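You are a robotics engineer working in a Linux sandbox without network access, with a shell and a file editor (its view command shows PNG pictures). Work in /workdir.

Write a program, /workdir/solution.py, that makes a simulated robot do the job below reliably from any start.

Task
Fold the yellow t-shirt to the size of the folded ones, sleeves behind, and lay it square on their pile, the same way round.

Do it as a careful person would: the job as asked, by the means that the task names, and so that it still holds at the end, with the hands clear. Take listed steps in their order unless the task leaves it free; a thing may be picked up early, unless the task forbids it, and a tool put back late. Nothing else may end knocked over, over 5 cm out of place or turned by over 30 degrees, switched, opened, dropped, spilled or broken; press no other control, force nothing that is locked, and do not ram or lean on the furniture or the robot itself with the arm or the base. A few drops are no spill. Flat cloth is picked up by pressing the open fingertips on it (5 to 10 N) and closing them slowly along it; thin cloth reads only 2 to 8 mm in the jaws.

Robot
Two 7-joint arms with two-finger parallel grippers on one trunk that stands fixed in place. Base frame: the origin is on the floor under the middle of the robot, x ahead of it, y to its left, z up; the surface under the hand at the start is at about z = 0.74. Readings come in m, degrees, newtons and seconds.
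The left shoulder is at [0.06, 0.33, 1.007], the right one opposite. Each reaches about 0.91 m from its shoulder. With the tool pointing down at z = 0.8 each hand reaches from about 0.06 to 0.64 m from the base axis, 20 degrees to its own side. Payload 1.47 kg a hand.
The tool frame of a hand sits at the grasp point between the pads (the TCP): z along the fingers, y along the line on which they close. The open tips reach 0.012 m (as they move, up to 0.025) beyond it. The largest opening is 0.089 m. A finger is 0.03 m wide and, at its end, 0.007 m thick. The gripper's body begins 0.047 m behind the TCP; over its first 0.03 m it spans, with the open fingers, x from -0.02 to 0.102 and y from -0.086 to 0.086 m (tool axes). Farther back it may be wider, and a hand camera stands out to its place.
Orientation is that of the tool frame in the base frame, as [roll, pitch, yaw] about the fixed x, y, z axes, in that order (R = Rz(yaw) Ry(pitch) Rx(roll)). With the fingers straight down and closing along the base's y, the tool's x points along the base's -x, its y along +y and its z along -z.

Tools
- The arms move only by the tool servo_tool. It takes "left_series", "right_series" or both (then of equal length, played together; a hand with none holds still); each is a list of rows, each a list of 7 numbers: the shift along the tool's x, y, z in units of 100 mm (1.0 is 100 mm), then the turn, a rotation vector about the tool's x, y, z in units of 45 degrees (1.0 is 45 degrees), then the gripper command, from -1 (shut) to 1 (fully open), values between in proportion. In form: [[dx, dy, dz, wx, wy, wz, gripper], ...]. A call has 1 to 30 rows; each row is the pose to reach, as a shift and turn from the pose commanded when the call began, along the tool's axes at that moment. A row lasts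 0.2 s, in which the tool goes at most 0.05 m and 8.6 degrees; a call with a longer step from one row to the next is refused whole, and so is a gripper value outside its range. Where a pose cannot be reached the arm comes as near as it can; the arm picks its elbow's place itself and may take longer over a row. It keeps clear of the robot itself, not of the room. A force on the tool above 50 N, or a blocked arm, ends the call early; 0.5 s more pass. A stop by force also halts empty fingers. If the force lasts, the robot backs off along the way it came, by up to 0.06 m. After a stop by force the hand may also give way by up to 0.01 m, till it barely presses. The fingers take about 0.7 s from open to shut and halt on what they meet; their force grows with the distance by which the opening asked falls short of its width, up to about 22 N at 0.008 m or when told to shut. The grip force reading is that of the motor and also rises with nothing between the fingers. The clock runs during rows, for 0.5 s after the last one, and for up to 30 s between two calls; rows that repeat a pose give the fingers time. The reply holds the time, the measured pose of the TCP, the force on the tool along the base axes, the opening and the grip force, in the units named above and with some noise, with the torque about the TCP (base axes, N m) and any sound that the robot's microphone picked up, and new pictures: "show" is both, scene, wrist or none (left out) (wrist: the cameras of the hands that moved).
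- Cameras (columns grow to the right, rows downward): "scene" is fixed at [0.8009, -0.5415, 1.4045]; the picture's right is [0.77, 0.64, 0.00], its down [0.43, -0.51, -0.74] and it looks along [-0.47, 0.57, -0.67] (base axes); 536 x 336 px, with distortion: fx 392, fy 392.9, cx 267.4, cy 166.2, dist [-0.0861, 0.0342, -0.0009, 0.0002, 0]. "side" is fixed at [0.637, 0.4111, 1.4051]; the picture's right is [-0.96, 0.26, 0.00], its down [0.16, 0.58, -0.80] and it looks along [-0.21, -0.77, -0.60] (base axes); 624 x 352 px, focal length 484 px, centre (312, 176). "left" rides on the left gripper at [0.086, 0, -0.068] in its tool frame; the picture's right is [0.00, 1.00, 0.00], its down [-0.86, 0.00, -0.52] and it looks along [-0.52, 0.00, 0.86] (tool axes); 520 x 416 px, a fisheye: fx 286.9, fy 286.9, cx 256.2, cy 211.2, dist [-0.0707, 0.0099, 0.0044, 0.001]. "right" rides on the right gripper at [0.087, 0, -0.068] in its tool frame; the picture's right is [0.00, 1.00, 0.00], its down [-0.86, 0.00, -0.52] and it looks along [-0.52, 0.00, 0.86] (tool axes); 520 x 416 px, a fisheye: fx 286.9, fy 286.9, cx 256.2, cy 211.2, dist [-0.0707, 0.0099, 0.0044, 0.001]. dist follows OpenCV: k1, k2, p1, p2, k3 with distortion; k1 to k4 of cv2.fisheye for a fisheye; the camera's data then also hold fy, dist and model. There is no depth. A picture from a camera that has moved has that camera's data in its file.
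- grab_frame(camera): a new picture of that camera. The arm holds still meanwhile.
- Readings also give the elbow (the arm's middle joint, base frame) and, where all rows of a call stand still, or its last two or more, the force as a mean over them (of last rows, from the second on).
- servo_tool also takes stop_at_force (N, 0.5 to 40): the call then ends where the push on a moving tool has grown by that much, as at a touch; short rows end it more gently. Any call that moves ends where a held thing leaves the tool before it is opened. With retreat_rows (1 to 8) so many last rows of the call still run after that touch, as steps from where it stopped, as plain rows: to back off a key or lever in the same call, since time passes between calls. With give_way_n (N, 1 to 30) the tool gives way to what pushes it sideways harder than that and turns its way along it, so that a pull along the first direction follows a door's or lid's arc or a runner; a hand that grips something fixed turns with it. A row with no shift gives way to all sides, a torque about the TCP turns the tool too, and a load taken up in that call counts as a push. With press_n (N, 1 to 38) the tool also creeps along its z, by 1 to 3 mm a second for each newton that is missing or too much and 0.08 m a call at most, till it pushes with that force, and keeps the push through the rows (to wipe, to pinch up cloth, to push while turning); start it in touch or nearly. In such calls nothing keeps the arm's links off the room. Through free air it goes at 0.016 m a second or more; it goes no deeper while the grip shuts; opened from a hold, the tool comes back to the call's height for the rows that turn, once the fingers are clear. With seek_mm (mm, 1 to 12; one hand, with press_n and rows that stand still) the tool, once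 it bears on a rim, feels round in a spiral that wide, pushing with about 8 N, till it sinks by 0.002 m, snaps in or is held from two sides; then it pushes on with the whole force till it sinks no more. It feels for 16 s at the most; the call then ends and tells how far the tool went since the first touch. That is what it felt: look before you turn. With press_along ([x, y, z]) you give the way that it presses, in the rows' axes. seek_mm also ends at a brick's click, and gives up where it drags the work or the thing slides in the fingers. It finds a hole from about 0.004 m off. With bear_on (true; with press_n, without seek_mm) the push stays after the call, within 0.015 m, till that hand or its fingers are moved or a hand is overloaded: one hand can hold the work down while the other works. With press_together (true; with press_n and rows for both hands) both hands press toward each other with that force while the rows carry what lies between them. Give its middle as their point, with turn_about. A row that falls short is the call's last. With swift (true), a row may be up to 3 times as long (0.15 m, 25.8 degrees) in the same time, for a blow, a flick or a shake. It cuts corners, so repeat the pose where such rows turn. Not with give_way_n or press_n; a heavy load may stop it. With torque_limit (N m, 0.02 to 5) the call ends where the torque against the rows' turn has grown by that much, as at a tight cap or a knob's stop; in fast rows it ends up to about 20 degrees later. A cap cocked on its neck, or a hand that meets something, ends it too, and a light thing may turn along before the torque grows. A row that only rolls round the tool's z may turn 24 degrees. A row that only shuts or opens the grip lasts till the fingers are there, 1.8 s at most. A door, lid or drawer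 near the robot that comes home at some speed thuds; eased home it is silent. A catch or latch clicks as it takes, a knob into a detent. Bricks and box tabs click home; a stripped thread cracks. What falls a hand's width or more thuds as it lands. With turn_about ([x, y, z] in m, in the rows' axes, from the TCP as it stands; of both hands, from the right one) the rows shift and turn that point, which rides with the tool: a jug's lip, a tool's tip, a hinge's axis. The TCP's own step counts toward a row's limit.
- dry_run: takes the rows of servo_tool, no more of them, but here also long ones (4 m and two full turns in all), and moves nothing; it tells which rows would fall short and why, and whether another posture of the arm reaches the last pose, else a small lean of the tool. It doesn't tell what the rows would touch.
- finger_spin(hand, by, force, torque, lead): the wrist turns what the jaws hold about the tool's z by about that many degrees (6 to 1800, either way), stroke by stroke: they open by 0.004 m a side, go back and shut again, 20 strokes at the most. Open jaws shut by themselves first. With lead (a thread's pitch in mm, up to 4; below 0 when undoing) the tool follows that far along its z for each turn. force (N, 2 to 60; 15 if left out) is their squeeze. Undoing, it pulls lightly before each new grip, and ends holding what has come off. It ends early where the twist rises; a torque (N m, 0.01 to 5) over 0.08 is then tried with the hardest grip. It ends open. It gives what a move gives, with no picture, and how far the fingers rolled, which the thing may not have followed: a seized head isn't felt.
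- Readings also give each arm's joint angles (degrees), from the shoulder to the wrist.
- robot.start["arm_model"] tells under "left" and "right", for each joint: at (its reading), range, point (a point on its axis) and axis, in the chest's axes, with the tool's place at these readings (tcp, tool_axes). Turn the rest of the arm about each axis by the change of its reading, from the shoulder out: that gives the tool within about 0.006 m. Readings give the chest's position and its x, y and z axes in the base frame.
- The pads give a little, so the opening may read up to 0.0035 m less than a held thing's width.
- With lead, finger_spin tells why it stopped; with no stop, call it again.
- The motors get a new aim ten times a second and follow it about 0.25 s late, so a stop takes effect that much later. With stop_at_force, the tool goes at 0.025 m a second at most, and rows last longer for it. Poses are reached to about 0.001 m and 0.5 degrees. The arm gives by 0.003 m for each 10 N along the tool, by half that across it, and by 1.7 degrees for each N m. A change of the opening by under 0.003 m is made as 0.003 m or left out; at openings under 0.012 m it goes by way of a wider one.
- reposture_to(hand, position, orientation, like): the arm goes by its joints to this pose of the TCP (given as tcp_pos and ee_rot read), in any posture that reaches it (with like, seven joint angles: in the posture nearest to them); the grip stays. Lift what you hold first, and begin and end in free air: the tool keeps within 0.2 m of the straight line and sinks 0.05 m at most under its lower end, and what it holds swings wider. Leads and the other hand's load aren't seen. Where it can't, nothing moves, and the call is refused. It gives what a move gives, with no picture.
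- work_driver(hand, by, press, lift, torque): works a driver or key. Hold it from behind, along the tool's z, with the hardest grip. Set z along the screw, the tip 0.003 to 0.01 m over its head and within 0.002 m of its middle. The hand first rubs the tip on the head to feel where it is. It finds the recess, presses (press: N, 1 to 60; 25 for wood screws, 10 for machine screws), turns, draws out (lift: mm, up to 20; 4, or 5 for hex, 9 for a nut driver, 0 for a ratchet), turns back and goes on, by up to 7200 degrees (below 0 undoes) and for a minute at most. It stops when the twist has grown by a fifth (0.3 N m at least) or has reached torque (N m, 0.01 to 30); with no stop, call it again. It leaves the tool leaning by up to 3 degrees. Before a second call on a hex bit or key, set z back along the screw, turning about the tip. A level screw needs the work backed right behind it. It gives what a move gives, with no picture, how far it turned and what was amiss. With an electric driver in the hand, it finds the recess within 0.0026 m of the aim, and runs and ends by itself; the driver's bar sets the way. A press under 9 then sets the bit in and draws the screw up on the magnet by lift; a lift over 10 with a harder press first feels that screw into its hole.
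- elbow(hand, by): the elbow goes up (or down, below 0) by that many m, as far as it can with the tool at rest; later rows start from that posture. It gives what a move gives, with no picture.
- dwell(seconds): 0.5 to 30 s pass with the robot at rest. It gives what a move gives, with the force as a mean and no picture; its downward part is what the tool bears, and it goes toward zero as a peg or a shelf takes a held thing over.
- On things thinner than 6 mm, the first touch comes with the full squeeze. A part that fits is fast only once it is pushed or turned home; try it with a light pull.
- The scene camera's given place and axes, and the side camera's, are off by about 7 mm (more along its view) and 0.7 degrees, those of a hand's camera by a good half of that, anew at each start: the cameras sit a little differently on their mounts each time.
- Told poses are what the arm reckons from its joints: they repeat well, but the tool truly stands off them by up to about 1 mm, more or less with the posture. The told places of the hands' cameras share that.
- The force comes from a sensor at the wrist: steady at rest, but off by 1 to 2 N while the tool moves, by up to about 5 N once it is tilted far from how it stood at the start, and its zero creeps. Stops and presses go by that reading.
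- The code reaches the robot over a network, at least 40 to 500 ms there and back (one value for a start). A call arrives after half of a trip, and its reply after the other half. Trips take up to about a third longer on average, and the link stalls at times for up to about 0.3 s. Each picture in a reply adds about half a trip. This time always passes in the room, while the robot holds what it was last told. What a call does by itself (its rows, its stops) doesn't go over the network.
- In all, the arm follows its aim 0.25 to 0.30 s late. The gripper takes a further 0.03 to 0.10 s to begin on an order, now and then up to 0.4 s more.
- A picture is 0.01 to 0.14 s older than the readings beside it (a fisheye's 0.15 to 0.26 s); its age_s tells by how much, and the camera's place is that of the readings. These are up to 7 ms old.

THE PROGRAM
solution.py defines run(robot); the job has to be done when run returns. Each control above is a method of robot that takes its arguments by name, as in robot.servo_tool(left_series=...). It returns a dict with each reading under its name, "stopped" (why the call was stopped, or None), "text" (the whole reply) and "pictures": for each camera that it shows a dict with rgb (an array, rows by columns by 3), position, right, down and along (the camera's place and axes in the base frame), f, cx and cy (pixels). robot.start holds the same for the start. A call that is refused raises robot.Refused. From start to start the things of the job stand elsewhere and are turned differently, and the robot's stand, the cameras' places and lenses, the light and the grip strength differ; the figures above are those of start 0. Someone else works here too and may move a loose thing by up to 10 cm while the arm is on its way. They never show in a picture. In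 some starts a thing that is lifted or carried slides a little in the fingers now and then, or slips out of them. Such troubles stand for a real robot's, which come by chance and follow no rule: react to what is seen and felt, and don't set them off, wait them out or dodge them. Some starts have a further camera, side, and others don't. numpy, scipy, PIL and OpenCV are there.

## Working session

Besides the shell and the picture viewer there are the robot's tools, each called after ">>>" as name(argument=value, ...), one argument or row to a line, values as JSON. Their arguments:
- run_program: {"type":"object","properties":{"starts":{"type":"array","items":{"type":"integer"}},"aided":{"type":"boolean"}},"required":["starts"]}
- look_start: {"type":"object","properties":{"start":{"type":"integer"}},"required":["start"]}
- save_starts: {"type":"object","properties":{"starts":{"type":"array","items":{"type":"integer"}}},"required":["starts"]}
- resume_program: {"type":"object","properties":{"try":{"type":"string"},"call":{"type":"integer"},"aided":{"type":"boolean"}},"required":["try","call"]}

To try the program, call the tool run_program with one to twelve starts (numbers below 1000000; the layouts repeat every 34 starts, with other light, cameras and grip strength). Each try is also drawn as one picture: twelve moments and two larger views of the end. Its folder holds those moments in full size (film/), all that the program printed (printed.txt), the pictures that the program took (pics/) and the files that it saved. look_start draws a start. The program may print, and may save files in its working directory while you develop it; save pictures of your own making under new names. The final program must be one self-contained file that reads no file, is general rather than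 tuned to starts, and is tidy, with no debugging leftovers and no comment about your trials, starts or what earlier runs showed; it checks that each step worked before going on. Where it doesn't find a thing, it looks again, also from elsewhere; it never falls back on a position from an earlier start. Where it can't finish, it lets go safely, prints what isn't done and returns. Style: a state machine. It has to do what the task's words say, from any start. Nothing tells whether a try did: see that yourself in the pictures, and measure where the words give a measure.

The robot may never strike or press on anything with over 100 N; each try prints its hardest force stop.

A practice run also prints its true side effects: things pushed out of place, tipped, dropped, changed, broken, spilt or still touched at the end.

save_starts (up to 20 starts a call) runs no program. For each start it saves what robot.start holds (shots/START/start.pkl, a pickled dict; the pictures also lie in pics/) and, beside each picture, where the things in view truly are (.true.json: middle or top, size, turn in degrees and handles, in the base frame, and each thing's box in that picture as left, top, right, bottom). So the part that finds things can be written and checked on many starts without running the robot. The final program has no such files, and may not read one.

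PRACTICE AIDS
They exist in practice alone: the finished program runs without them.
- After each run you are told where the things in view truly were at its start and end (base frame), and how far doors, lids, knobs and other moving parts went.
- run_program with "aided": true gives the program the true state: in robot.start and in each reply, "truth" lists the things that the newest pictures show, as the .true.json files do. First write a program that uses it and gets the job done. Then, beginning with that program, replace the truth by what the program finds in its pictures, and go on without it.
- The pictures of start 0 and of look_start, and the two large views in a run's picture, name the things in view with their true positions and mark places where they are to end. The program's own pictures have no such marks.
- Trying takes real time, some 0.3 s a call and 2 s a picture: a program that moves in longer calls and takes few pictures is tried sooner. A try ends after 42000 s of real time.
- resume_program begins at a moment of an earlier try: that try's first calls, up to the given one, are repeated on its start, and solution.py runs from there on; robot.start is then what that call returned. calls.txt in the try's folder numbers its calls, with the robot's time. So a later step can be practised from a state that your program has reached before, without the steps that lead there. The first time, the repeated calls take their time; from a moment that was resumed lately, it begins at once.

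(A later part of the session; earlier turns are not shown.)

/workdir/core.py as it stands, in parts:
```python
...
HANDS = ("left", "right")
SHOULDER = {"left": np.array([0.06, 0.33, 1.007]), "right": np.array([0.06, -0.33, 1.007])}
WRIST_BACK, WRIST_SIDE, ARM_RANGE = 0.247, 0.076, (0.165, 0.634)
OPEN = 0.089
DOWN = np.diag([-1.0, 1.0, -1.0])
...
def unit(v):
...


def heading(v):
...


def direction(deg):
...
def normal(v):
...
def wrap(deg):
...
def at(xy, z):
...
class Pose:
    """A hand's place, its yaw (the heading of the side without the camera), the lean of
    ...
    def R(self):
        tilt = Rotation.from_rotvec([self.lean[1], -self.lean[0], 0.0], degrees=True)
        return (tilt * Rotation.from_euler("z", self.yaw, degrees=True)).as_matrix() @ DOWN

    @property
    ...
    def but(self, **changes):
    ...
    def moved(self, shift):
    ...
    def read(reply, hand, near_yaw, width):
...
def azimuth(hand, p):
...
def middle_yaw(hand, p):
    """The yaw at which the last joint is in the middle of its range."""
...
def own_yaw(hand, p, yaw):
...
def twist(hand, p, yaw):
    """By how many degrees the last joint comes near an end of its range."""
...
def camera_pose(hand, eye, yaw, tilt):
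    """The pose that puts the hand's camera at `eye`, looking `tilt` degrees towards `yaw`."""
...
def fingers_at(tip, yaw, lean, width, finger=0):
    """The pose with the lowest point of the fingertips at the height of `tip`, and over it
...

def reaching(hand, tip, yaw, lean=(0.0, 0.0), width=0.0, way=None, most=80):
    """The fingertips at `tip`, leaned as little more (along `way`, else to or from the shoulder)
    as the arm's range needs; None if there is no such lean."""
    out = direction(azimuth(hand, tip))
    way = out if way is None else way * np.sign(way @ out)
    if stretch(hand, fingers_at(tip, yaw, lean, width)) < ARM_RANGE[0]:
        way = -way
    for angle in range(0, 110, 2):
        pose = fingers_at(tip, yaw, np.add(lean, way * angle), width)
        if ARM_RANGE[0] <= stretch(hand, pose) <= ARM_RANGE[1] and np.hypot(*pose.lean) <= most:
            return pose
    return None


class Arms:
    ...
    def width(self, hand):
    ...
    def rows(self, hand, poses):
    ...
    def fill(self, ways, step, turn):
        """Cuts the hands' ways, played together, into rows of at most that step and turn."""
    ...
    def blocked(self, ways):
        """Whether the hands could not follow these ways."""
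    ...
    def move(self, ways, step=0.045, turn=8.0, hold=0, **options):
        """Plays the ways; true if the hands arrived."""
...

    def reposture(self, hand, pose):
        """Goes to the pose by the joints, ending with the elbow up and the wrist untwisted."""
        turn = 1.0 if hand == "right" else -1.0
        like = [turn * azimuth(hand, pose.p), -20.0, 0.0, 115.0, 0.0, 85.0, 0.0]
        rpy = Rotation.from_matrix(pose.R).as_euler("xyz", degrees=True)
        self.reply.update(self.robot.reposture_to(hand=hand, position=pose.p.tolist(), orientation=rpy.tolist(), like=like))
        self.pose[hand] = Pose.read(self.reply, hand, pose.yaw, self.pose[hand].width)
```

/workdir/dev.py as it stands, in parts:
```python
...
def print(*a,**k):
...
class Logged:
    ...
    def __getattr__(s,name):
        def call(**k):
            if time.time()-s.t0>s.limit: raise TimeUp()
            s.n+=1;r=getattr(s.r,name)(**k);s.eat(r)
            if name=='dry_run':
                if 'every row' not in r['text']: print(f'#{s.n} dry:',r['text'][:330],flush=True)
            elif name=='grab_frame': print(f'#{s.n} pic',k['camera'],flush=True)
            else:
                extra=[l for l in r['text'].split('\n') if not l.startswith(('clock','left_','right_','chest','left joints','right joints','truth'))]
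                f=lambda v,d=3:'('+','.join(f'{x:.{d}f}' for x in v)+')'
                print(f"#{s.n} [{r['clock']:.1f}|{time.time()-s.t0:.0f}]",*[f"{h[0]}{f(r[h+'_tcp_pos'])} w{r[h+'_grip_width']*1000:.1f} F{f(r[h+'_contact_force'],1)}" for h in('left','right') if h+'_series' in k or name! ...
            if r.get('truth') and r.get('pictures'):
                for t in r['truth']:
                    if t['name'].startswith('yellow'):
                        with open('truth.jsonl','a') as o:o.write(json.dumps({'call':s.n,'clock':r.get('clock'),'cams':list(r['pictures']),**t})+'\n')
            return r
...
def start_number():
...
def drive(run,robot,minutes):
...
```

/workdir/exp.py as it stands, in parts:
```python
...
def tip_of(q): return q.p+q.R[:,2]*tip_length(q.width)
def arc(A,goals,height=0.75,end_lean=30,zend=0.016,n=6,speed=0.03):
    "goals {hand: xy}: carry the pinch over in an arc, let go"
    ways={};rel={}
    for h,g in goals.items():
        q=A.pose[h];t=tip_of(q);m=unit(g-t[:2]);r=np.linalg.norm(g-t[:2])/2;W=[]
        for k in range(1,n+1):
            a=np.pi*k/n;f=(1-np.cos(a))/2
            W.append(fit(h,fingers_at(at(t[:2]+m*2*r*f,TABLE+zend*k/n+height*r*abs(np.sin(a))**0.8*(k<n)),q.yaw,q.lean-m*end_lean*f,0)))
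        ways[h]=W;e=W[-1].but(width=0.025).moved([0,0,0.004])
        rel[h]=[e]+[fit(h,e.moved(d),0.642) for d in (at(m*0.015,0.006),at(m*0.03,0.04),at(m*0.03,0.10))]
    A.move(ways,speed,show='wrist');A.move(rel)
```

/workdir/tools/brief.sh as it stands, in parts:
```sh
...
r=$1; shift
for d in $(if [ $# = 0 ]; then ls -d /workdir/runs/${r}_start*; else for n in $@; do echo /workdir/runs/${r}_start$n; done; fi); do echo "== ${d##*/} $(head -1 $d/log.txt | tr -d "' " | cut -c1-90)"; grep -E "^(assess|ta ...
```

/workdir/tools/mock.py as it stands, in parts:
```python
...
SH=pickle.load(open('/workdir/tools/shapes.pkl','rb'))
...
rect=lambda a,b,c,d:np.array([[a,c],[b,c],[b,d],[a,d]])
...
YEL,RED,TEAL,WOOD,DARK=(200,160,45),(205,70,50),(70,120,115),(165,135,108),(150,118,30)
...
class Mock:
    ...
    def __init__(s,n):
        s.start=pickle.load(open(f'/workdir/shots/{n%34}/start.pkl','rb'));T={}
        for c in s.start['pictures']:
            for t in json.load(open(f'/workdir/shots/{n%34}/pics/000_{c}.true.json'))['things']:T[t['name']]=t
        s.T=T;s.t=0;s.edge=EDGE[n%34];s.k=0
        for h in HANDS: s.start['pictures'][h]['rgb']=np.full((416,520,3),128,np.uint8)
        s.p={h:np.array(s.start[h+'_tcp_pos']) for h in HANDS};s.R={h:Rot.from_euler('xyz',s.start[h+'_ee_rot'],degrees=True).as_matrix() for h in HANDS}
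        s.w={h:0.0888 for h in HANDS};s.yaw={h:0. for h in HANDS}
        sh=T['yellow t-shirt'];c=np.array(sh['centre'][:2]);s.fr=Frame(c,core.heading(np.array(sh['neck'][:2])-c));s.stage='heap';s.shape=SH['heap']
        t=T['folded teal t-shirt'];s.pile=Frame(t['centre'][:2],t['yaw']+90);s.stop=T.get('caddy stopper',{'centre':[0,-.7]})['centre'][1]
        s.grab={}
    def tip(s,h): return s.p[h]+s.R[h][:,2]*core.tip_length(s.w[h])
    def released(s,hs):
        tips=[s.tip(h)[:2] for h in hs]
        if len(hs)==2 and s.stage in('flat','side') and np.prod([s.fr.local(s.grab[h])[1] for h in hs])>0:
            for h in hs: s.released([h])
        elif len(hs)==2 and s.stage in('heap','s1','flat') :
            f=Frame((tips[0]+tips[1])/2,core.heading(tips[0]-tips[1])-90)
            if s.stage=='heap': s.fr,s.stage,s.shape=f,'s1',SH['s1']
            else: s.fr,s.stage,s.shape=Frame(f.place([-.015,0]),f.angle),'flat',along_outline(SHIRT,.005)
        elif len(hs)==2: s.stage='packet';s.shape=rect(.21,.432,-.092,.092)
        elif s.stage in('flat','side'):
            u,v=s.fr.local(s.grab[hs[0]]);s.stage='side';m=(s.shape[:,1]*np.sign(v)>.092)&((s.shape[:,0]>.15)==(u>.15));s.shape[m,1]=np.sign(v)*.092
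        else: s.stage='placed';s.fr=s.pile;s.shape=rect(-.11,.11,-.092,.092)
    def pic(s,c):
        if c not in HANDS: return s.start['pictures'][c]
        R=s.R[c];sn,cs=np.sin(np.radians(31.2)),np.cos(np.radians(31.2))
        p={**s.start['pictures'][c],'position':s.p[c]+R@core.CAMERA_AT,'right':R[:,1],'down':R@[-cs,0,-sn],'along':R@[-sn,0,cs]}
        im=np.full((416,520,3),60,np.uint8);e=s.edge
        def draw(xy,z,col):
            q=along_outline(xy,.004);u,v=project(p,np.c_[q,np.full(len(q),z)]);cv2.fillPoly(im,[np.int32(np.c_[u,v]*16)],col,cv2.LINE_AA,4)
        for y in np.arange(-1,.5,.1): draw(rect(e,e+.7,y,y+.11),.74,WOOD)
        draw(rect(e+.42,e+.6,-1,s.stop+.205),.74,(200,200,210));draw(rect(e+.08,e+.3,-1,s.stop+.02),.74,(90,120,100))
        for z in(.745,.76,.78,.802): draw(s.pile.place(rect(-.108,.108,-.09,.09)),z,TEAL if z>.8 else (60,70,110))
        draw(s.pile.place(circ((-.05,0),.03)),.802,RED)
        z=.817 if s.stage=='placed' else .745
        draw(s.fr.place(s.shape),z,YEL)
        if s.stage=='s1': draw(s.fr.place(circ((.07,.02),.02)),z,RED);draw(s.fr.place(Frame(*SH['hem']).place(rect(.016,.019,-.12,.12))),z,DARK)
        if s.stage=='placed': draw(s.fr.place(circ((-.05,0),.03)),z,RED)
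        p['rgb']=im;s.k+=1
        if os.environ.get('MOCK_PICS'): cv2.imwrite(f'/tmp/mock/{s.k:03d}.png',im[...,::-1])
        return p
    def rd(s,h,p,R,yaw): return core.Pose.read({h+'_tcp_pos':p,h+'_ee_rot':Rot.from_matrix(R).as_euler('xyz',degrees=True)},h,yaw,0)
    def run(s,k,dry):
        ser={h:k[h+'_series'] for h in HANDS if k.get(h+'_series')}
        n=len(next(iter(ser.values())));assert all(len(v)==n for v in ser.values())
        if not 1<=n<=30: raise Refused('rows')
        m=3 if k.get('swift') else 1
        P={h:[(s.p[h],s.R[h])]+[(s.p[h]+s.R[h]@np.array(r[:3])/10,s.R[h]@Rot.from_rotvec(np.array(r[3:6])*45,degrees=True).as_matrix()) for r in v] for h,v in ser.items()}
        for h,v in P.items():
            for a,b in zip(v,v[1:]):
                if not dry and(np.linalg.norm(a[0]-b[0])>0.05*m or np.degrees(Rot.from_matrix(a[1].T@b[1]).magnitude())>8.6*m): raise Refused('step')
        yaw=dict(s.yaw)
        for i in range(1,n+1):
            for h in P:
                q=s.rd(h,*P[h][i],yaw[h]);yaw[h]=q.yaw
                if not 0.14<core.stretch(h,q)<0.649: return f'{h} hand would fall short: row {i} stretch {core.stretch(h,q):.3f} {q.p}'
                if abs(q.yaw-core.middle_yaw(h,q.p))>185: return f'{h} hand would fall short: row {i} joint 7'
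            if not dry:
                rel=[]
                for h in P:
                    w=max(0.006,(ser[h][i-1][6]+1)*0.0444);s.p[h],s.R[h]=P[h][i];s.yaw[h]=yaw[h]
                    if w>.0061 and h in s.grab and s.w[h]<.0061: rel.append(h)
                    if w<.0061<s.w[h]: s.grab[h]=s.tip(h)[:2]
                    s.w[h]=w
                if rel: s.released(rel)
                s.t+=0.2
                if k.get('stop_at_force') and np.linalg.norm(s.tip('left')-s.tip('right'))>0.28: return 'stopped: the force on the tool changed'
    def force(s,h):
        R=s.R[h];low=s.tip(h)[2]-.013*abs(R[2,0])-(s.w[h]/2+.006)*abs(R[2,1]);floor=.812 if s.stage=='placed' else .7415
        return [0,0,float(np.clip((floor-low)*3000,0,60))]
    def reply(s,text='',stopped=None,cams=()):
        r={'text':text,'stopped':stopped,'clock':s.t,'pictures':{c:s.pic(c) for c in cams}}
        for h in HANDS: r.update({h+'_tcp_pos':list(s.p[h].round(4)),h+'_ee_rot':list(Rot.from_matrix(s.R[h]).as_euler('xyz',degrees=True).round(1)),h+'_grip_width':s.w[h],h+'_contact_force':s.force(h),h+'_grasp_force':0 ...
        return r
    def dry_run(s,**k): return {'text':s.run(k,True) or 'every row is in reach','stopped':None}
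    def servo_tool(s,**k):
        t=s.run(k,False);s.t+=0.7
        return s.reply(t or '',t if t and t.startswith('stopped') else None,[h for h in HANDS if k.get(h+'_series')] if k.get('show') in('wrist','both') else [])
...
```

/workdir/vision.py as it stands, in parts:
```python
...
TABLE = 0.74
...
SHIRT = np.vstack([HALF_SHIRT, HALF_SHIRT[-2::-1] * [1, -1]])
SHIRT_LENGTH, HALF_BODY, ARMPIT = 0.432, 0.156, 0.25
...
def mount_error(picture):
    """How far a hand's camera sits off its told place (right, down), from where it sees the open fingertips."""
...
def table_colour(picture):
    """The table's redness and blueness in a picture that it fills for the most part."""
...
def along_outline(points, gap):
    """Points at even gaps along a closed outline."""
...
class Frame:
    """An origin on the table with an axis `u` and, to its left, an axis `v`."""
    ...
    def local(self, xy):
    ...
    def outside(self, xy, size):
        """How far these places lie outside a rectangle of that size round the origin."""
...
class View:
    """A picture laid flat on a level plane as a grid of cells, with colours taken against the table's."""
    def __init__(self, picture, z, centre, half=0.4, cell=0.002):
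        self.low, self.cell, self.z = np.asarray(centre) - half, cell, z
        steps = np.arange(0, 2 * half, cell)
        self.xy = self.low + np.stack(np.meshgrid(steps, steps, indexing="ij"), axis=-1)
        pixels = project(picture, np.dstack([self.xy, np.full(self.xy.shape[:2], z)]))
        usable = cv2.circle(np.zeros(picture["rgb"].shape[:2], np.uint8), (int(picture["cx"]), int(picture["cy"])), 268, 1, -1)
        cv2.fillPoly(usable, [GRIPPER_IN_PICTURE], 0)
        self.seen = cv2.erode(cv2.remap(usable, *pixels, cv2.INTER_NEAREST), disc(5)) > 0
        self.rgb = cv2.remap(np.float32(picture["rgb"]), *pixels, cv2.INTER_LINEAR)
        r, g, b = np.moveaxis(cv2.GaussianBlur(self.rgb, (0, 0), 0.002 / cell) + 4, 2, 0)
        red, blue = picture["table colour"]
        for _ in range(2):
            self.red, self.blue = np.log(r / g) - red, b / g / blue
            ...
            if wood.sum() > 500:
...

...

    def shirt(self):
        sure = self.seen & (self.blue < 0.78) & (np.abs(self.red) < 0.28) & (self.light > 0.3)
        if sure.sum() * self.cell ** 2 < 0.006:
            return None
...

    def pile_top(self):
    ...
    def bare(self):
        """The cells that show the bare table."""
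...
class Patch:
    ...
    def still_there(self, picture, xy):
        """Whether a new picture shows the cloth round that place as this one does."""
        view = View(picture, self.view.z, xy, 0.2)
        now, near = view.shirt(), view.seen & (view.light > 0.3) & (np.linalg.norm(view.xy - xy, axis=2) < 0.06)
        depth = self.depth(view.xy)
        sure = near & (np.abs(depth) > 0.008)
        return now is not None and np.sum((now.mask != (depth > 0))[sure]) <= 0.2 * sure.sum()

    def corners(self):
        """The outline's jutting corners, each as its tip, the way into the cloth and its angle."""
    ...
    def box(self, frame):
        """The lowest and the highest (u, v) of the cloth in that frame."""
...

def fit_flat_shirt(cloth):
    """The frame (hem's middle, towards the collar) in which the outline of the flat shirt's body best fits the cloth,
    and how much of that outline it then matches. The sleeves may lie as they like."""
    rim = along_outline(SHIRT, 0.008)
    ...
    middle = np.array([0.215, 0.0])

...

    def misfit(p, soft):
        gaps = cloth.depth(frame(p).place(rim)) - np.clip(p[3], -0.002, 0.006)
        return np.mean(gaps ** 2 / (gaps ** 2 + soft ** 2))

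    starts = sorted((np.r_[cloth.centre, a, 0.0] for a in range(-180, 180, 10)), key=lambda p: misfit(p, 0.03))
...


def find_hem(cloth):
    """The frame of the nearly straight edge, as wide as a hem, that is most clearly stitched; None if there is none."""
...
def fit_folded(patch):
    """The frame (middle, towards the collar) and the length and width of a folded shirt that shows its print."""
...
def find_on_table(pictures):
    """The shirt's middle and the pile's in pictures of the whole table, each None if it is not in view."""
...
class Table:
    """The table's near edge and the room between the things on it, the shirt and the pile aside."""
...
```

View /workdir/v/a.png

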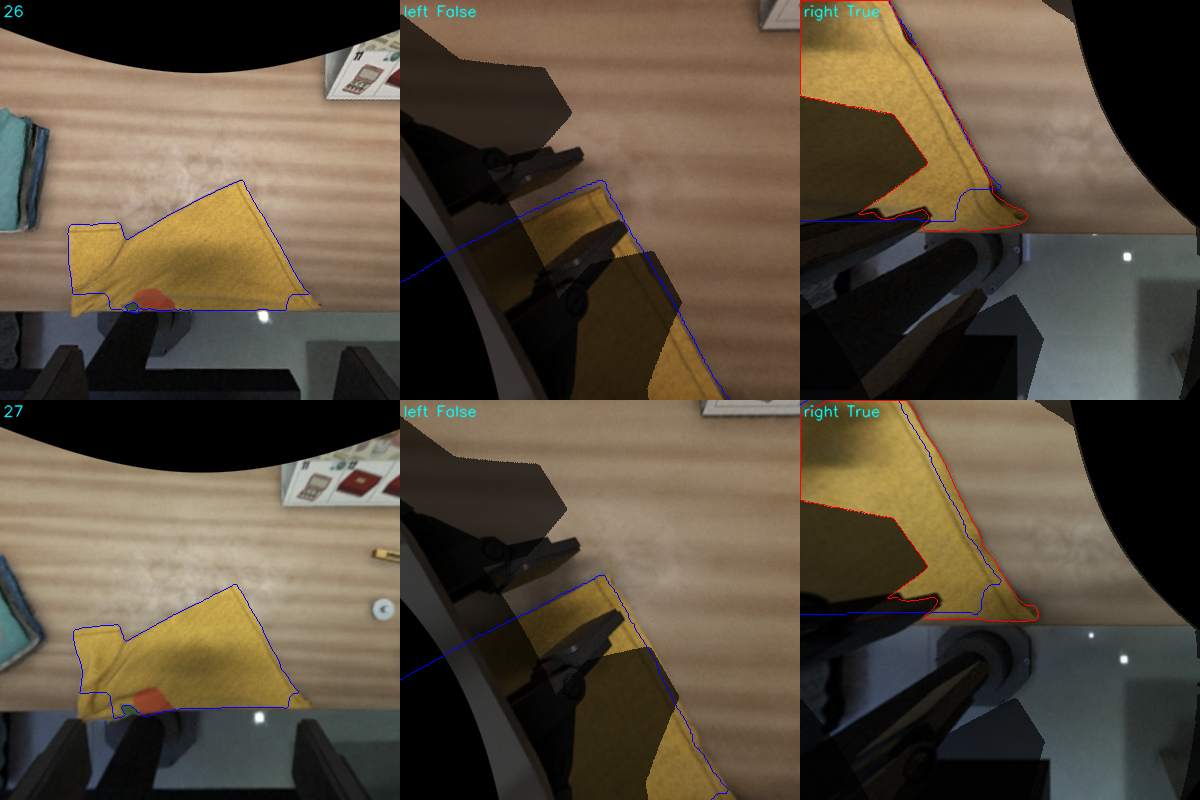

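```bash
cd /workdir && mkdir -p old && cp job.py old/job_008.py && cp core.py old/core_008.py && cp vision.py old/vision_008.py && python3 - <<'E'
import re
s=open('core.py').read()
s=s.replace("(0.165, 0.634)","(0.165, 0.638)")
s=s.replace('''def reaching(hand, tip, yaw, lean=(0.0, 0.0), width=0.0, way=None, most=80):
    """The fingertips at `tip`, leaned as little more (along `way`, else to or from the shoulder)
    as the arm's range needs; None if there is no such lean."""
    out = direction(azimuth(hand, tip))
    way = out if way is None else way * np.sign(way @ out)
    if stretch(hand, fingers_at(tip, yaw, lean, width)) < ARM_RANGE[0]:
        way = -way
    for angle in range(0, 110, 2):
        pose = fingers_at(tip, yaw, np.add(lean, way * angle), width)
        if ARM_RANGE[0] <= stretch(hand, pose) <= ARM_RANGE[1] and np.hypot(*pose.lean) <= most:
            return pose
    return None
''','''def in_range(hand, pose):
    return ARM_RANGE[0] <= stretch(hand, pose) <= ARM_RANGE[1]


def reaching(hand, tip, yaw, lean=(0.0, 0.0), width=0.0):
    """The fingertips at `tip`, leaned as little more to or from the shoulder as the arm's range needs;
    None if there is no such lean."""
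    way = direction(azimuth(hand, tip))
    if stretch(hand, fingers_at(tip, yaw, lean, width)) < ARM_RANGE[0]:
        way = -way
    poses = (fingers_at(tip, yaw, np.add(lean, way * angle), width) for angle in range(0, 110, 2))
    return next((pose for pose in poses if in_range(hand, pose) and np.hypot(*pose.lean) <= 75), None)


def parked(hand):
    return Pose(PARK[hand], middle_yaw(hand, PARK[hand]))


def joined(*stations):
    """The hands' ways through these stations, each of which gives a pose for every hand."""
    return {hand: [station[hand] for station in stations] for hand in stations[0]}
''')
s=s.replace('''WRIST_BACK,''','''PARK = {"left": np.array([0.27, 0.50, 1.13]), "right": np.array([0.27, -0.50, 1.13])}
WRIST_BACK,''',1)
s=s.replace('''        tilt = Rotation.from_rotvec([self.lean[1], -self.lean[0], 0.0], degrees=True)
        return (tilt * Rotation.from_euler("z", self.yaw, degrees=True)).as_matrix() @ DOWN
''','''        tilt, turn = (cv2.Rodrigues(np.radians(axis))[0] for axis in ([self.lean[1], -self.lean[0], 0.0], [0.0, 0.0, self.yaw]))
        return tilt @ turn @ DOWN
''')
s=s.replace('''    def reposture(self, hand, pose):
''','''    def wound_up(self, hand):
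        """Whether the shoulder's joints have drifted far from the posture with the elbow up."""
        joints = self.reply[hand + "_joint angles"]
        return abs(joints[0]) > 110 or abs(joints[2]) > 45

    def reposture(self, hand, pose):
''')
open('core.py','w').write(s)
s=open('vision.py').read()
s=s.replace('''        now, near = view.shirt(), view.seen & (view.light > 0.3) & (np.linalg.norm(view.xy - xy, axis=2) < 0.06)
        depth = self.depth(view.xy)
        sure = near & (np.abs(depth) > 0.008)
        return now is not None and np.sum((now.mask != (depth > 0))[sure]) <= 0.2 * sure.sum()
''','''        depth, near = self.depth(view.xy), np.linalg.norm(view.xy - xy, axis=2) < 0.06
        changed = (view.bare() & (depth > 0.01)) | (view.yellow() & (depth < -0.01))
        return np.sum(changed & near) <= 0.2 * np.sum((view.bare() | view.yellow()) & near)
''')
s=s.replace('''    def shirt(self):
        sure = self.seen & (self.blue < 0.78) & (np.abs(self.red) < 0.28) & (self.light > 0.3)
''','''    def yellow(self):
        return self.seen & (self.blue < 0.78) & (np.abs(self.red) < 0.28) & (self.light > 0.3)

    def shirt(self):
        sure = self.yellow()
''')
s=s.replace('''def fit_flat_shirt(cloth):
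    """The frame (hem's middle, towards the collar) in which the outline of the flat shirt's body best fits the cloth,
    and how much of that outline it then matches. The sleeves may lie as they like."""''','''def fit_flat_shirt(cloth, edge):
    """The frame (hem's middle, towards the collar) in which the outline of the flat shirt's body best fits the cloth,
    and how much of that outline it then matches. The sleeves may lie as they like, and so may what hangs over the table's edge."""''')
s=s.replace('''        gaps = cloth.depth(frame(p).place(rim)) - np.clip(p[3], -0.002, 0.006)
        return np.mean(gaps ** 2 / (gaps ** 2 + soft ** 2))
''','''        places = frame(p).place(rim)
        gaps = cloth.depth(places) - np.clip(p[3], -0.002, 0.006)
        gaps = np.where(gaps < 0, np.minimum(0, gaps + np.clip(edge - places[:, 0], 0, 0.04)), gaps)
        return np.mean(gaps ** 2 / (gaps ** 2 + soft ** 2))
''')
open('vision.py','w').write(s)
s=open('dev.py').read()
s=s.replace('''F{f(r[h+'_contact_force'],1)}"''','''F{f(r[h+'_contact_force'],1)} j{f(np.array(r[h+'_joint angles'])[[0,2,6]],0)}"''')
open('dev.py','w').write(s)
E
cat > job.py <<'E'
from vision import *
from dev import print

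P = dict(press=4.5, shares=(.1, .22, .36, .52, .68, .84, 1), side_bias=-0.004, side_drop=0.014, relax=0.008, flat=0.8,
         hem_depth=0.032, hem_inset=0.022, carry_depth=0.03, carry_tilt=6, beyond=0.03, end_lean=25, swing=0.55, above=0.03, meet=0.5)

# ---------------------------------------------------------------- handling cloth

HAND_OUTLINE = np.array([[x, side * y, z] for side in (1, -1)
                         for x, y, z in ((0.115, 0.025, -0.068), (0.05, 0.07, -0.06), (-0.03, 0.07, -0.06), (-0.04, 0.04, -0.2))])
HOVER, HANG = 0.10, 0.44
GIVE = 0.0003
ONE_LAYER = 0.001


class Trouble(Exception):
    """A step did not work."""


class Grip:
    """A pinch: the fingertips come down at `inner` and `outer` and meet at that share of the way between them.
    With a tilt, the inner finger stays higher, on top of the cloth."""

    def __init__(self, inner, outer, meet=0.0, tilt=0.0, z=TABLE, drawback=0.0):
        self.inner, self.outer, self.tilt, self.z, self.drawback = inner, outer, tilt, z, drawback
        self.spot = inner + meet * (outer - inner)
        self.inward, self.width = unit(inner - outer), float(np.linalg.norm(inner - outer))

    def poses(self, hand, splay=(0.0, 0.0)):
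        """The open hand on the cloth, either way round and as upright as the arm's range allows, each with its drawback."""
        found = []
        for side in (90, -90):
            yaw = own_yaw(hand, self.spot, heading(self.inward) + side)
            along = direction(yaw)
            leans = [(abs(rock - along @ splay) + 2 * max(0, abs(rock) - 16) + max(2 * tilt, -6 * tilt), rock, tilt)
                     for rock in range(-40, 21, 2) for tilt in range(-12, 13, 2)]
            for cost, rock, tilt in sorted(leans):
                pose = self.shut(Pose((0, 0, 0), yaw, along * rock + self.inward * (self.tilt + tilt)), 0)
                if in_range(hand, pose):
                    found.append((cost + self.drawback + twist(hand, pose.p, yaw), pose))
                    break
        return found

    def shut(self, pose, share):
        """The hand when it has shut by that share."""
        tip = at(self.inner + share * (self.spot - self.inner), self.z)
        return fingers_at(tip, pose.yaw, pose.lean, self.width * (1 - share), np.sign(pose.R[:2, 1] @ self.inward))


def corner_grip(tip, inward, angle):
    """Across a corner, where it is about as wide as the open fingers."""
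    spot = tip + inward * np.clip(0.029 / np.tan(np.radians(angle / 2)), 0.014, 0.03)
    return Grip(spot + 0.025 * normal(inward), spot - 0.025 * normal(inward), meet=P["meet"])


def edge_grip(cloth, place, inward, depth, width, **details):
    """Over the cloth's edge where the line through `place` along `inward` meets it."""
    frame = Frame(place, heading(inward))
    line = np.arange(-0.08, 0.08, 0.001)
    inside = cloth.depth(frame.place(np.stack(np.meshgrid(line, np.linspace(-0.012, 0.012, 7)), axis=-1))) > 0
    if not inside.any():
        raise Trouble("there is no cloth where its edge should be")
    edges = line[np.argmax(inside[inside.any(axis=1)], axis=1)]
    inner = np.median(edges) + depth
    return Grip(frame.place([inner, 0]), frame.place([max(min(inner - width, edges.min() - 0.008), inner - OPEN), 0]), **details)


def end_grips(cloth, frame, side, inset, depth, turns, **details):
    """Grips over the cloth's end that lies against `u`, so far in from its corner on that side: straight, or turned towards the side."""
    points = frame.local(cloth.cells) * [1, side]
    points = points[(points[:, 0] < 0.07) & (points[:, 1] > 0.04)]
    if not len(points):
        raise Trouble("a corner of the shirt is not there")
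    corner = points[np.argmax(points[:, 1] - points[:, 0])]
    edge = points[np.abs(points[:, 0] - corner[0] - 0.015) < 0.006, 1].max(initial=corner[1])
    place = frame.place([corner[0] + 0.015, side * (edge - inset)])
    return [edge_grip(cloth, place, direction(frame.angle - side * turn), depth, depth + 0.018, drawback=0.5 * abs(turn), **details) for turn in turns]


def leaving(hand, pose, way, width):
    """The way on which a hand opens and draws off the cloth, along `way` and then up."""
    if pose is None:
        return [None]
    tip = pose.tip + at(way * width / 2, -0.013 * abs(pose.R[2, 0]))
    steps = ((0.0, 0.0), (0.012, 0.005), (0.025, 0.035), (0.025, HOVER))
    return [reaching(hand, tip + at(way * shift, rise), pose.yaw, pose.lean, width) for shift, rise in steps]


class Hands(Arms):
    """Looks, pinches and lets go with the hands."""

    def __init__(self, robot):
        super().__init__(robot)
        self.mount = {hand: mount_error(robot.start["pictures"][hand]) for hand in HANDS}
        self.table_colour = {}

    def go(self, ways, *args, **options):
        if not self.move(ways, *args, **options):
            raise Trouble(self.reply["stopped"] or "a hand did not arrive")

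    def travel(self, poses, **options):
        """Empty hands go quickly to these poses; a hand without one goes out of the way."""
        ways = {h: poses.get(h) or parked(h) for h in HANDS if h in poses or np.linalg.norm(self.pose[h].p - PARK[h]) > 0.05}
        if ways:
            self.go(ways, 0.12, 20, swift=True, **options)

    def unwind(self, hands):
        for hand in hands:
            self.reposture(hand, parked(hand))

    def picture(self, hand):
        """The picture that came with the last move, with the camera's place put right."""
        picture = {key: np.array(value) for key, value in self.reply["pictures"][hand].items()}
        picture["position"] = picture["position"] + self.mount[hand] @ [picture["right"], picture["down"]]
        picture["table colour"] = self.table_colour.setdefault(hand, table_colour(picture))
        return picture

    def look(self, eyes, tilt):
        """Pictures from the hands' cameras at these places, looking down and a little towards the robot."""
        self.travel({h: camera_pose(h, eye, 180, tilt) for h, eye in eyes.items()}, hold=2, show="wrist")
        pictures = [self.picture(h) for h in eyes]
        self.unwind(filter(self.wound_up, HANDS))
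        return pictures

    def look_at(self, hand, place, height, aside=0.0):
        """A picture from that height over a place, which shows clear of the fingers."""
        eye = np.array([max(place[0], 0.42), place[1] + aside, place[2] + height])
        while True:
            tilt = 19 + np.degrees(np.arctan2(eye[0] - place[0], eye[2] - place[2]))
            if stretch(hand, camera_pose(hand, eye, 180, tilt)) < ARM_RANGE[1]:
                return self.look({hand: eye}, tilt)[0]
            eye = eye + 0.01 * unit(SHOULDER[hand] - eye)

    def can(self, pinches, ways):
        """Whether the hands can come down for these pinches and then follow these ways, an idle hand out of the way."""
        return not self.blocked({h: [pinches[h][1].moved([0, 0, HOVER]), pinches[h][1]] + ways[h] if h in pinches else [parked(h)] for h in HANDS})

    def pinch(self, pinches, cloth):
        """Presses the open fingertips on the cloth and shuts them along it. A pinch is a grip and the hand's pose for it."""
        poses = {h: pose for h, (_, pose) in pinches.items()}
        print("pinch", {h: (g.spot.round(3).tolist(), round(heading(g.inward)), round(q.yaw), round(q.lean @ direction(q.yaw)), round(q.lean @ g.inward)) for h, (g, q) in pinches.items()})
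        self.travel({h: pose.moved([0, 0, HOVER]) for h, pose in poses.items()}, hold=1, show="wrist")
        if not all(cloth.still_there(self.picture(h), grip.spot) for h, (grip, _) in pinches.items()):
            raise Trouble("the shirt has been moved")
        free = {h: self.force(h)[2] for h in poses}
        self.go({h: [pose.moved([0, 0, 0.012]), pose] for h, pose in poses.items()}, [0.045, 0.007], show="wrist")
        sink = dict.fromkeys(poses, 0.0)
        for _ in range(5):
            push = {h: self.force(h)[2] - free[h] for h in poses}
            for h in poses:
                sink[h] += 0.002 if push[h] < 1.5 else GIVE * (np.clip(push[h], P["press"], 1.6 * P["press"]) - push[h])
            if min(push.values()) >= 1.5:
                break
            self.go({h: pose.moved([0, 0, -sink[h]]) for h, pose in poses.items()})
        else:
            raise Trouble("the fingers do not feel the table")
        self.go({h: [grip.shut(pose, share).moved([0, 0, -sink[h]]) for share in P["shares"]] for h, (grip, pose) in pinches.items()}, show="wrist")
        self.expect_hold(pinches, "the pinch caught no cloth")

    def holding(self):
        return [h for h in HANDS if self.pose[h].width < 0.005 and self.width(h) > ONE_LAYER]

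    def expect_hold(self, hands, complaint="the shirt slipped from the fingers"):
        if set(hands) - set(self.holding()):
            raise Trouble(complaint)

    def let_go(self, away, width):
        """Opens the hands and draws them off the cloth, each along its direction."""
        if not self.move({h: leaving(h, self.pose[h], way, width) for h, way in away.items()}):
            self.clear()

    def clear(self):
        """Opens the hands wherever they are and lifts them clear of the cloth."""
        for hand in HANDS:
            if self.pose[hand].p[2] < TABLE + 0.2 or self.pose[hand].width < 0.005:
                pose = self.pose[hand].but(width=max(self.pose[hand].width, 0.04))
                raised = reaching(hand, at(pose.tip, max(pose.tip[2], TABLE + 0.2)), pose.yaw, pose.lean, pose.width)
                self.move({hand: [pose.moved([0, 0, 0.004]), raised or pose.moved([0, 0, 0.05])]})


# ---------------------------------------------------------------- the job

class Job:
    """Each state looks, does one step of the job and names the state that comes next."""

    def __init__(self, robot):
        self.hands = Hands(robot)
        self.table = self.pile = self.pile_size = self.pile_height = None
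        self.cloth = self.shirt_at = self.hem = self.body = None
        self.front_up = self.just_turned = False
        self.last_corners = []

    # -- looking

    def look_round(self):
        """Pictures of the whole table, from four places."""
        return [picture for y in (0.32, 0.15)
                for picture in self.hands.look({"left": at((0.5, y), TABLE + 0.55), "right": at((0.5, -y), TABLE + 0.55)}, 10)]

    def find_shirt(self, height=0.5, z=TABLE + 0.004):
        """Looks at the shirt from above, again and from elsewhere until the whole of it is in view."""
        for aside in (0.0, 0.0, 0.05, -0.05):
            hand = "left" if self.shirt_at[1] > 0 else "right"
            self.cloth = View(self.hands.look_at(hand, at(self.shirt_at, z), height, aside), z, self.shirt_at).shirt()
            if self.cloth and not self.cloth.cut_off:
                self.shirt_at = self.cloth.centre
                return self.cloth
            height += 0.06
            self.shirt_at = self.cloth.centre if self.cloth else find_on_table(self.look_round())[0]
            if self.shirt_at is None:
                break
        raise Unfinished("the yellow shirt is not in view")

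    def find_pile(self, near):
        """Measures the top of the pile from two sides; the print on it gives its height."""
        pictures = [self.hands.look_at("left", at(near, TABLE), 0.48, aside) for aside in (0.09, -0.09)]

        def tops(z):
            found = [View(picture, z, near, 0.3).pile_top() for picture in pictures]
            if not all(top and not top.cut_off for top in found):
                raise Trouble("the pile is not wholly in view")
            return found

        levels = TABLE + np.array([0.04, 0.08])
        gaps = [np.subtract(*(top.print_cells[:, 1].mean() for top in tops(z))) for z in levels]
        self.pile_height = np.polyfit(gaps, levels, 1)[1]
        frames, sizes = zip(*map(fit_folded, tops(self.pile_height)))
        self.pile = Frame(np.mean([f.origin for f in frames], axis=0), heading(sum(f.u for f in frames)))
        self.pile_size = np.mean(sizes, axis=0) + 0.004
        print("pile", self.pile.origin.round(4), round(self.pile.angle, 1), self.pile_size.round(4), round(self.pile_height, 4))

    # -- choosing places and grips

    def place_for(self, outline, angles, nearest, drawback):
        """The frame in which cloth of that outline has room on the table, no nearer to the robot than that, with the least drawback.
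        Turned towards the robot, it is drawn nearer as far as the hands need to reach the corners at its origin."""
        rim, rated = np.vstack([along_outline(outline * [1, share], 0.02) for share in (1, 0.4)]), []
        for angle, y in itertools.product(angles, np.arange(-0.5, 0.3, 0.01)):
            frame = Frame((nearest - Frame((0, 0), angle).place(rim)[:, 0].min(), y), angle)
            beyond_reach = max(np.linalg.norm(frame.place([0.03, v]) - SHOULDER[h][:2]) - 0.74 for h, v in zip(HANDS, (-0.075, 0.075)))
            drawn = max(0.0, 1.15 * beyond_reach) if frame.u[0] < -0.8 else 0.0
            frame = Frame(frame.origin - [drawn, 0], angle)
            room = min(self.table.room(frame.place(rim)), self.pile.outside(frame.place(rim), self.pile_size).min() + 0.035)
            overhang = max(0.0, self.table.edge + 0.015 - nearest + drawn)
            rated.append((100 * max(0.0, 0.1 - room) ** 2 + 50 * max(0.0, 0.055 - room) + 100 * overhang ** 2 + drawback(frame), frame))
        return min(rated, key=lambda r: r[0])[1]

    def place_to_spread(self, width):
        """Where the shirt can be laid down from two holds that far apart."""
        side = width / 2 + 0.025
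        outline = np.array([[0, side], [0.1, side], [0.3, 0.15], [0.3, -0.15], [0.1, -side], [0, -side]])
        return self.place_for(outline, [0], max(self.table.edge + 0.045, 0.29), lambda frame: abs(frame.origin[1]))

    def place_to_turn(self):
        """Where the hem can be laid down so that either hand reaches either of its corners."""
        outline = np.array([[-0.02, 0.16], [0.36, 0.17], [0.36, -0.17], [-0.02, -0.16]])
        return self.place_for(outline, range(-105, -84, 5), max(self.table.edge + 0.03, 0.31),
                              lambda frame: abs(frame.origin[1]) + 0.004 * abs(frame.angle + 90 - 100 * frame.origin[1]))

    def place_to_fold(self):
        """Where the shirt can lie flat with its collar towards the robot."""
        return self.place_for(SHIRT, range(165, 200, 5), max(self.table.edge + 0.02, 0.28),
                              lambda frame: abs(frame.place([0.15, 0])[1]) + 0.005 * abs(frame.angle - 180))

    def pinches(self, hand, grips, splay=(0.0, 0.0)):
        """The ways for that hand to take one of these grips, each with its drawback; things close by count as one."""
        found = []
        for grip in grips:
            for drawback, pose in grip.poses(hand, splay):
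                room = self.table.room((pose.p + HAND_OUTLINE @ pose.R.T)[:, :2])
                found.append((drawback + 4000 * max(0.0, 0.04 - room), grip, pose))
        return sorted(found, key=lambda way: way[0])

    def pairs(self, grips, splay=0.0):
        """The ways for both hands to take their grips together, each with its drawback; the wrists lean apart by `splay`."""
        line = unit(grips["left"][0].spot - grips["right"][0].spot)
        for pair in itertools.product(*(self.pinches(h, grips[h], -SIDE[h] * splay * line) for h in HANDS)):
            cameras_between = sum(SIDE[h] * direction(pose.yaw) @ line > 0.5 for h, (_, _, pose) in zip(HANDS, pair))
            yield sum(way[0] for way in pair) + 40 * cameras_between ** 2, {h: way[1:] for h, way in zip(HANDS, pair)}

    # -- moving the cloth

    def hang_and_lay(self, grips, across, place_for, travels):
        """Takes the shirt up with both hands, draws it taut and lays it down so that it trails along `u` from the origin of the frame
        that `place_for` gives for its width. `across` gives for each hand the way towards the other one in the cloth."""
        hands = self.hands
        gap = max(0.2, np.linalg.norm(grips["left"][0].spot - grips["right"][0].spot) - 0.02)
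        wide = max(gap + 0.04, 0.3)
        place = place_for(wide)
        line = place.v if place.u[0] > -0.8 else -place.v

        def hold(yaws, u, height, gap):
            return {h: reaching(h, at(place.place([u, 0]) + SIDE[h] * line * gap / 2, TABLE + height), yaws[h]) for h in HANDS}

        def laying(yaws, travel, gap):
            return [hold(yaws, u, height, gap) for u, height in
                    ((travel, HANG), (0.8 * travel, 0.8 * travel + 0.008), (0.4 * travel, 0.4 * travel + 0.01), (0.015, 0.025), (0.0, 0.012))]

        options = []
        for drawback, pinches in self.pairs(grips):
            yaws = {h: pose.yaw + wrap(heading(-SIDE[h] * line) - heading(across[h])) for h, (_, pose) in pinches.items()}
            drawback += sum(twist(h, place.origin + SIDE[h] * line * 0.15, yaws[h]) for h in HANDS)
            options += [(drawback + 300 * (travels[0] - travel), travel, pinches, yaws) for travel in travels]
        for _, travel, pinches, yaws in sorted(options, key=lambda option: option[0])[:30]:
            raised = {h: reaching(h, at(grip.spot, TABLE + 0.2), pose.yaw, pose.lean) for h, (grip, pose) in pinches.items()}
            ways = joined(raised, hold(yaws, travel, HANG, gap), *laying(yaws, travel, wide))
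            if hands.can(pinches, {h: way + leaving(h, way[-1], -place.u, 0.03)[2:] for h, way in ways.items()}):
                break
        else:
            raise Trouble("the arms cannot take the shirt up by these corners")
        print("lay", place.origin.round(3), place.angle, travel, {h: round(yaws[h]) for h in HANDS})
        hands.pinch(pinches, self.cloth)
        self.shirt_at = place.place([0.2, 0])
        hands.go(joined(raised, hold(yaws, travel, HANG, gap)))
        wider = (hold(yaws, travel, HANG, g) for g in np.arange(gap + 0.02, 0.56, 0.02))
        wider = list(itertools.takewhile(lambda station: all(station.values()), wider))
        hands.move(joined(*wider), 0.021, stop_at_force=2.0, show="both")
        hands.expect_hold(HANDS)
        gap = np.linalg.norm(hands.pose["left"].tip - hands.pose["right"].tip) - P["relax"]
        print("taut", round(gap + P["relax"], 3))
        place = place_for(gap)
        self.shirt_at = place.place([0.2, 0])
        hands.go(joined(*laying(yaws, travel, gap)), 0.04)
        hands.let_go({h: SIDE[h] * line if pinches[h][0].inward @ across[h] > 0.8 else -place.u for h in HANDS}, 0.03)

    def arc(self, hand, grip, pose, goal, drop, lean):
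        """The way of a pinch in an arc over to `goal`, where it ends low, mirrored and leaning back towards the fold."""
        way, radius = unit(goal - grip.spot), np.linalg.norm(goal - grip.spot) / 2
        turn = 2 * wrap(heading(way) - heading(grip.inward))
        poses = []
        for angle in np.linspace(0, np.pi, 9)[1:]:
            share = (1 - np.cos(angle)) / 2
            height = drop * angle / np.pi + 0.75 * radius * abs(np.sin(angle)) ** 0.8
            tilt = pose.lean - way * share * (pose.lean @ way + lean)
            poses.append(reaching(hand, at(grip.spot + way * 2 * radius * share, TABLE + height), pose.yaw + turn * share, tilt))
        return poses

    def fold(self, choices, goal, drop):
        """Makes a fold with the first of these choices of pinches that the arms can follow; `goal` gives the place to which a spot folds."""
        hands = self.hands
        for pinches, lean in itertools.product(choices[:12], (22, 0)):
            arcs = {h: self.arc(h, grip, pose, goal(grip.spot), drop, lean) for h, (grip, pose) in pinches.items()}
            away = {h: unit(goal(grip.spot) - grip.spot) for h, (grip, _) in pinches.items()}
            if hands.can(pinches, {h: arc + leaving(h, arc[-1], away[h], 0.025)[2:] for h, arc in arcs.items()}):
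                break
        else:
            raise Trouble("the arms cannot make this fold")
        print("fold", lean)
        hands.pinch(pinches, self.cloth)
        hands.go(arcs, 0.04)
        hands.let_go(away, 0.025)

    def put_on_pile(self, grips, length, depth):
        """Lifts the packet by its fold, takes it out to the pile's collar end and draws it back over the pile.
        Where the hands do not reach that far they go faster, so that it swings out beyond them."""
        hands, pile, top = self.hands, self.pile, self.pile_height
        free, end, wanted = length - depth, 0.7 * depth - self.pile_size[0] / 2, self.pile_size[0] / 2 + P["beyond"]
        high = free + P["above"]

        def hold(pinches, u, height, lean=0.0):
            span = pinches["left"][0].spot - pinches["right"][0].spot
            turn = wrap(heading(pile.v) - heading(span))
            return {h: reaching(h, at(pile.place([u, SIDE[h] * np.linalg.norm(span) / 2]), top + height), pose.yaw + turn,
                                pile.u * lean - SIDE[h] * pile.v * 10) for h, (_, pose) in pinches.items()}

        for (_, pinches), lean in itertools.product(sorted(self.pairs(grips, 10), key=lambda pair: pair[0])[:6], (P["end_lean"], 5)):
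            far = next((u for u in np.arange(wanted, end, -0.005) if all(hold(pinches, u, high).values())), end)
            lift = [{h: reaching(h, at(grip.spot + grip.inward * u, z), pose.yaw, pose.lean) for h, (grip, pose) in pinches.items()}
                    for u, z in ((0.005, TABLE + 0.04), (0.05, TABLE + 0.13), (0.1, top + high + 0.02))]
            lift.append(hold(pinches, far - 0.16, high))
            lay = [hold(pinches, far - back, high) for back in (0.08, 0.03, 0.0)]
            lay += [hold(pinches, far + share * (end + 0.02 - far), high + share * (0.025 - high), lean * share) for share in (0.25, 0.5, 1)]
            lay.append(hold(pinches, end, 0.012, lean))
            if hands.can(pinches, {h: way + leaving(h, way[-1], -pile.u, 0.04)[2:] for h, way in joined(*lift, *lay).items()}):
                break
        else:
            raise Trouble("the arms cannot carry the packet to the pile")
        step = min(0.03 + P["swing"] * (wanted - far), 0.12)
        print("carry", round(far, 3), round(step, 3), lean, lay[2]["right"].lean.round(), lay[-1]["right"].lean.round())
        hands.pinch(pinches, self.cloth)
        hands.go(joined(*lift), 0.035, hold=2, show="both")
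        hands.expect_hold(HANDS)
        self.shirt_at = pile.origin
        hands.go(joined(*lay), step, 22, swift=True, show="both")
        hands.let_go(dict.fromkeys(HANDS, -pile.u), 0.04)

    def lower(self):
        """Lays down, drawn out lengthwise, whatever still hangs from a hand, and clears the hands."""
        hands = self.hands
        held = [h for h in hands.holding() if hands.pose[h].p[2] > TABLE + 0.12]
        if len(held) == 1:
            hand, other = held[0], HANDS[held[0] == "left"]
            place, yaw = self.place_to_spread(0.45), hands.pose[hand].yaw
            hands.move({other: parked(other)})
            way = [reaching(hand, at(place.place([0.15, SIDE[hand] * v]), TABLE + height), yaw) for v, height in ((-0.2, 0.5), (0, 0.25), (0.2, 0.02))]
            self.shirt_at = place.place([0.15, 0])
            hands.move({hand: way})
        elif held:
            hands.move({h: reaching(h, at(hands.pose[h].tip, TABLE + 0.1), hands.pose[h].yaw) or hands.pose[h] for h in held})
        hands.clear()

    # -- states

    def survey(self):
        """Finds the table, the shirt and the pile."""
        self.hands.unwind(HANDS)
        pictures = self.look_round()
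        self.shirt_at, pile_at = find_on_table(pictures)
        if self.shirt_at is None or pile_at is None:
            raise Trouble("the shirt or the pile is not in view")
        self.find_pile(pile_at)
        self.table = Table(pictures, self.pile, self.pile_size)
        print("edge", self.table.edge)
        return "assess"

    def assess(self):
        """Tells from the way the shirt lies what it needs next."""
        cloth = self.find_shirt()
        self.body, fit = fit_flat_shirt(cloth, self.table.edge)
        self.front_up = cloth.shows_print and not self.just_turned
        self.hem = self.body if fit > 0.72 else find_hem(cloth)
        print("assess fit", round(fit, 2), self.body.origin.round(3), round(self.body.angle), "print", cloth.shows_print, "hem", self.hem and (self.hem.origin.round(3), round(self.hem.angle)), "area", round(cloth.area, 4))
        if fit > P["flat"] and not cloth.shows_print and self.body.u[0] < -0.85:
            return "fold_side"
        return "lay_by_hem" if self.hem else "spread"

    def spread(self):
        """Opens a heap out by the two corners that lie farthest apart."""
        def worth(pair):
            again = all(any(np.linalg.norm(tip - last) < 0.05 for last in self.last_corners) for tip, _, _ in pair)
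            return np.linalg.norm(pair[0][0] - pair[1][0]) - again

        pairs = list(itertools.combinations(self.cloth.corners(), 2))
        if not pairs:
            raise Trouble("the heap shows no two corners")
        pair = sorted(max(pairs, key=worth), key=lambda corner: -corner[0][1])
        self.last_corners, self.just_turned = [tip for tip, _, _ in pair], False
        self.hang_and_lay({h: [corner_grip(*corner)] for h, corner in zip(HANDS, pair)},
                          {h: corner[1] for h, corner in zip(HANDS, pair)}, self.place_to_spread, (0.42, 0.37))
        self.last_corners = [self.hands.pose[h].tip[:2] + [0.03, 0] for h in HANDS]
        return "assess"

    def lay_by_hem(self):
        """Hangs the shirt by its hem and lays it on its front, collar towards the robot.
        Where that would cross the arms, it is first laid down sideways, so that the hands can change corners."""
        hem, side = self.hem, 1 if self.front_up else -1
        turning = side * hem.v[1] < -0.3
        if turning:
            side, place, travels = -side, self.place_to_turn(), (0.3, 0.25, 0.2, 0.15)
        else:
            place, travels = self.place_to_fold(), (0.435, 0.41)
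        grips = {h: end_grips(self.cloth, hem, side * SIDE[h], 0.012, 0.026, (0, 25, 50), tilt=4) for h in HANDS}
        self.hang_and_lay(grips, {h: -side * SIDE[h] * hem.v for h in HANDS}, lambda _: Frame(place.place([0.015, 0]), place.angle), travels)
        self.just_turned = turning
        return "assess"

    def flap(self, side, start, end):
        """The grip on what sticks out beyond the pile's width on that side and stretch of the body; None if nothing does."""
        body, half = self.body, self.pile_size[1] / 2
        points = body.local(self.cloth.outline) * [1, side]
        points = points[(start < points[:, 0]) & (points[:, 0] < end)]
        out = points[:, 1].max(initial=0)
        if out < half + 0.022:
            return None
        stations = points[points[:, 1] > max(half, out - 0.025), 0]
        station = stations.min() + 0.02 if start < 0 else np.median(stations)
        print("flap", side, round(station, 3), round(out, 3))
        return edge_grip(self.cloth, body.place([station, side * out]), -side * body.v, 0.022, 0.036, tilt=3)

    def collar_end(self):
        """How far the shirt reaches along its body; what hangs over the table's edge is not seen at its full length."""
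        seen = self.cloth.box(self.body)[1][0]
        return seen if self.body.place([SHIRT_LENGTH, 0])[0] > self.table.edge else max(seen, SHIRT_LENGTH + 0.005)

    def fold_side(self):
        """Folds a side with its sleeve over onto the back, to the pile's width."""
        body, half = self.body, self.pile_size[1] / 2
        low, high = self.find_shirt().box(body)
        print("strip", low.round(3), high.round(3))
        if not (abs(low[0]) < 0.04 and low[1] < 0.03 - half and high[1] > half - 0.03 and abs(self.collar_end() - SHIRT_LENGTH) < 0.035):
            return "assess"
        for side, stretch in itertools.product((-1, 1), ((ARMPIT - 0.02, SHIRT_LENGTH), (-0.04, 0.07), (0.07, ARMPIT - 0.02))):
            grip = self.flap(side, *stretch)
            if grip:
                break
        else:
            return "fold_hem"
        choices = sorted(((drawback + 100 * np.linalg.norm(pose.p - SHOULDER[h]), {h: (grip, pose)})
                          for h in HANDS for drawback, _, pose in self.pinches(h, [grip])), key=lambda choice: choice[0])
        line = side * (half + P["side_bias"])
        self.fold([pinches for _, pinches in choices], lambda spot: body.place(body.local(spot) * [1, -1] + [0, 2 * line]), P["side_drop"])
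        return "fold_side"

    def fold_hem(self):
        """Folds the hem up to the collar, to the pile's length."""
        body = self.body
        low, high = self.cloth.box(body)
        line = self.collar_end() - self.pile_size[0] - 0.003
        grips = {h: end_grips(self.cloth, body, -SIDE[h], P["hem_inset"], P["hem_depth"], (0, 15, 30), tilt=4) for h in HANDS}
        shift = (low[1] + high[1]) / 2 - np.mean([body.local(grips[h][0].spot)[1] for h in HANDS])
        choices = [pinches for _, pinches in sorted(self.pairs(grips, 10), key=lambda pair: pair[0])]
        self.fold(choices, lambda spot: body.place(body.local(spot) * [-1, 1] + [2 * line, shift]), 0.022)
        self.shirt_at = body.place([line + self.pile_size[0] / 2, 0])
        return "carry"

    def carry(self):
        """Takes the packet by its fold and lays it on the pile, which brings its front up."""
        self.find_pile(self.pile.origin)
        low, high = self.find_shirt(0.35, TABLE + 0.012).box(self.body)
        size = np.array([self.collar_end(), high[1]]) - low
        print("packet", size.round(3), low.round(3), high.round(3))
        if np.abs(size - self.pile_size).max() > 0.04:
            return "assess"
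        fold, depth = Frame(self.body.place([low[0], (low[1] + high[1]) / 2]), self.body.angle), P["carry_depth"]
        self.put_on_pile({h: end_grips(self.cloth, fold, -SIDE[h], 0.022, depth, [0], tilt=P["carry_tilt"]) for h in HANDS}, size[0], depth)
        return "check"

    def check(self):
        """Measures the shirt against the pile."""
        cloth = self.find_shirt(0.33, self.pile_height + 0.015)
        low, high = cloth.box(self.pile)
        print("result", (low + self.pile_size / 2).round(3), (high - self.pile_size / 2).round(3), cloth.shows_print and (round(wrap(fit_folded(cloth)[0].angle - self.pile.angle), 1), fit_folded(cloth)[1].round(3)))
        self.hands.travel({}, show="both")
        return None


class Unfinished(Exception):
    """The job cannot be finished."""


TRIES = {"survey": 3, "assess": 20, "spread": 6, "lay_by_hem": 8, "fold_side": 16, "fold_hem": 4, "carry": 4, "check": 4}
AFTER_TROUBLE = {"spread": "assess", "lay_by_hem": "assess", "fold_hem": "fold_side"}


def run(robot):
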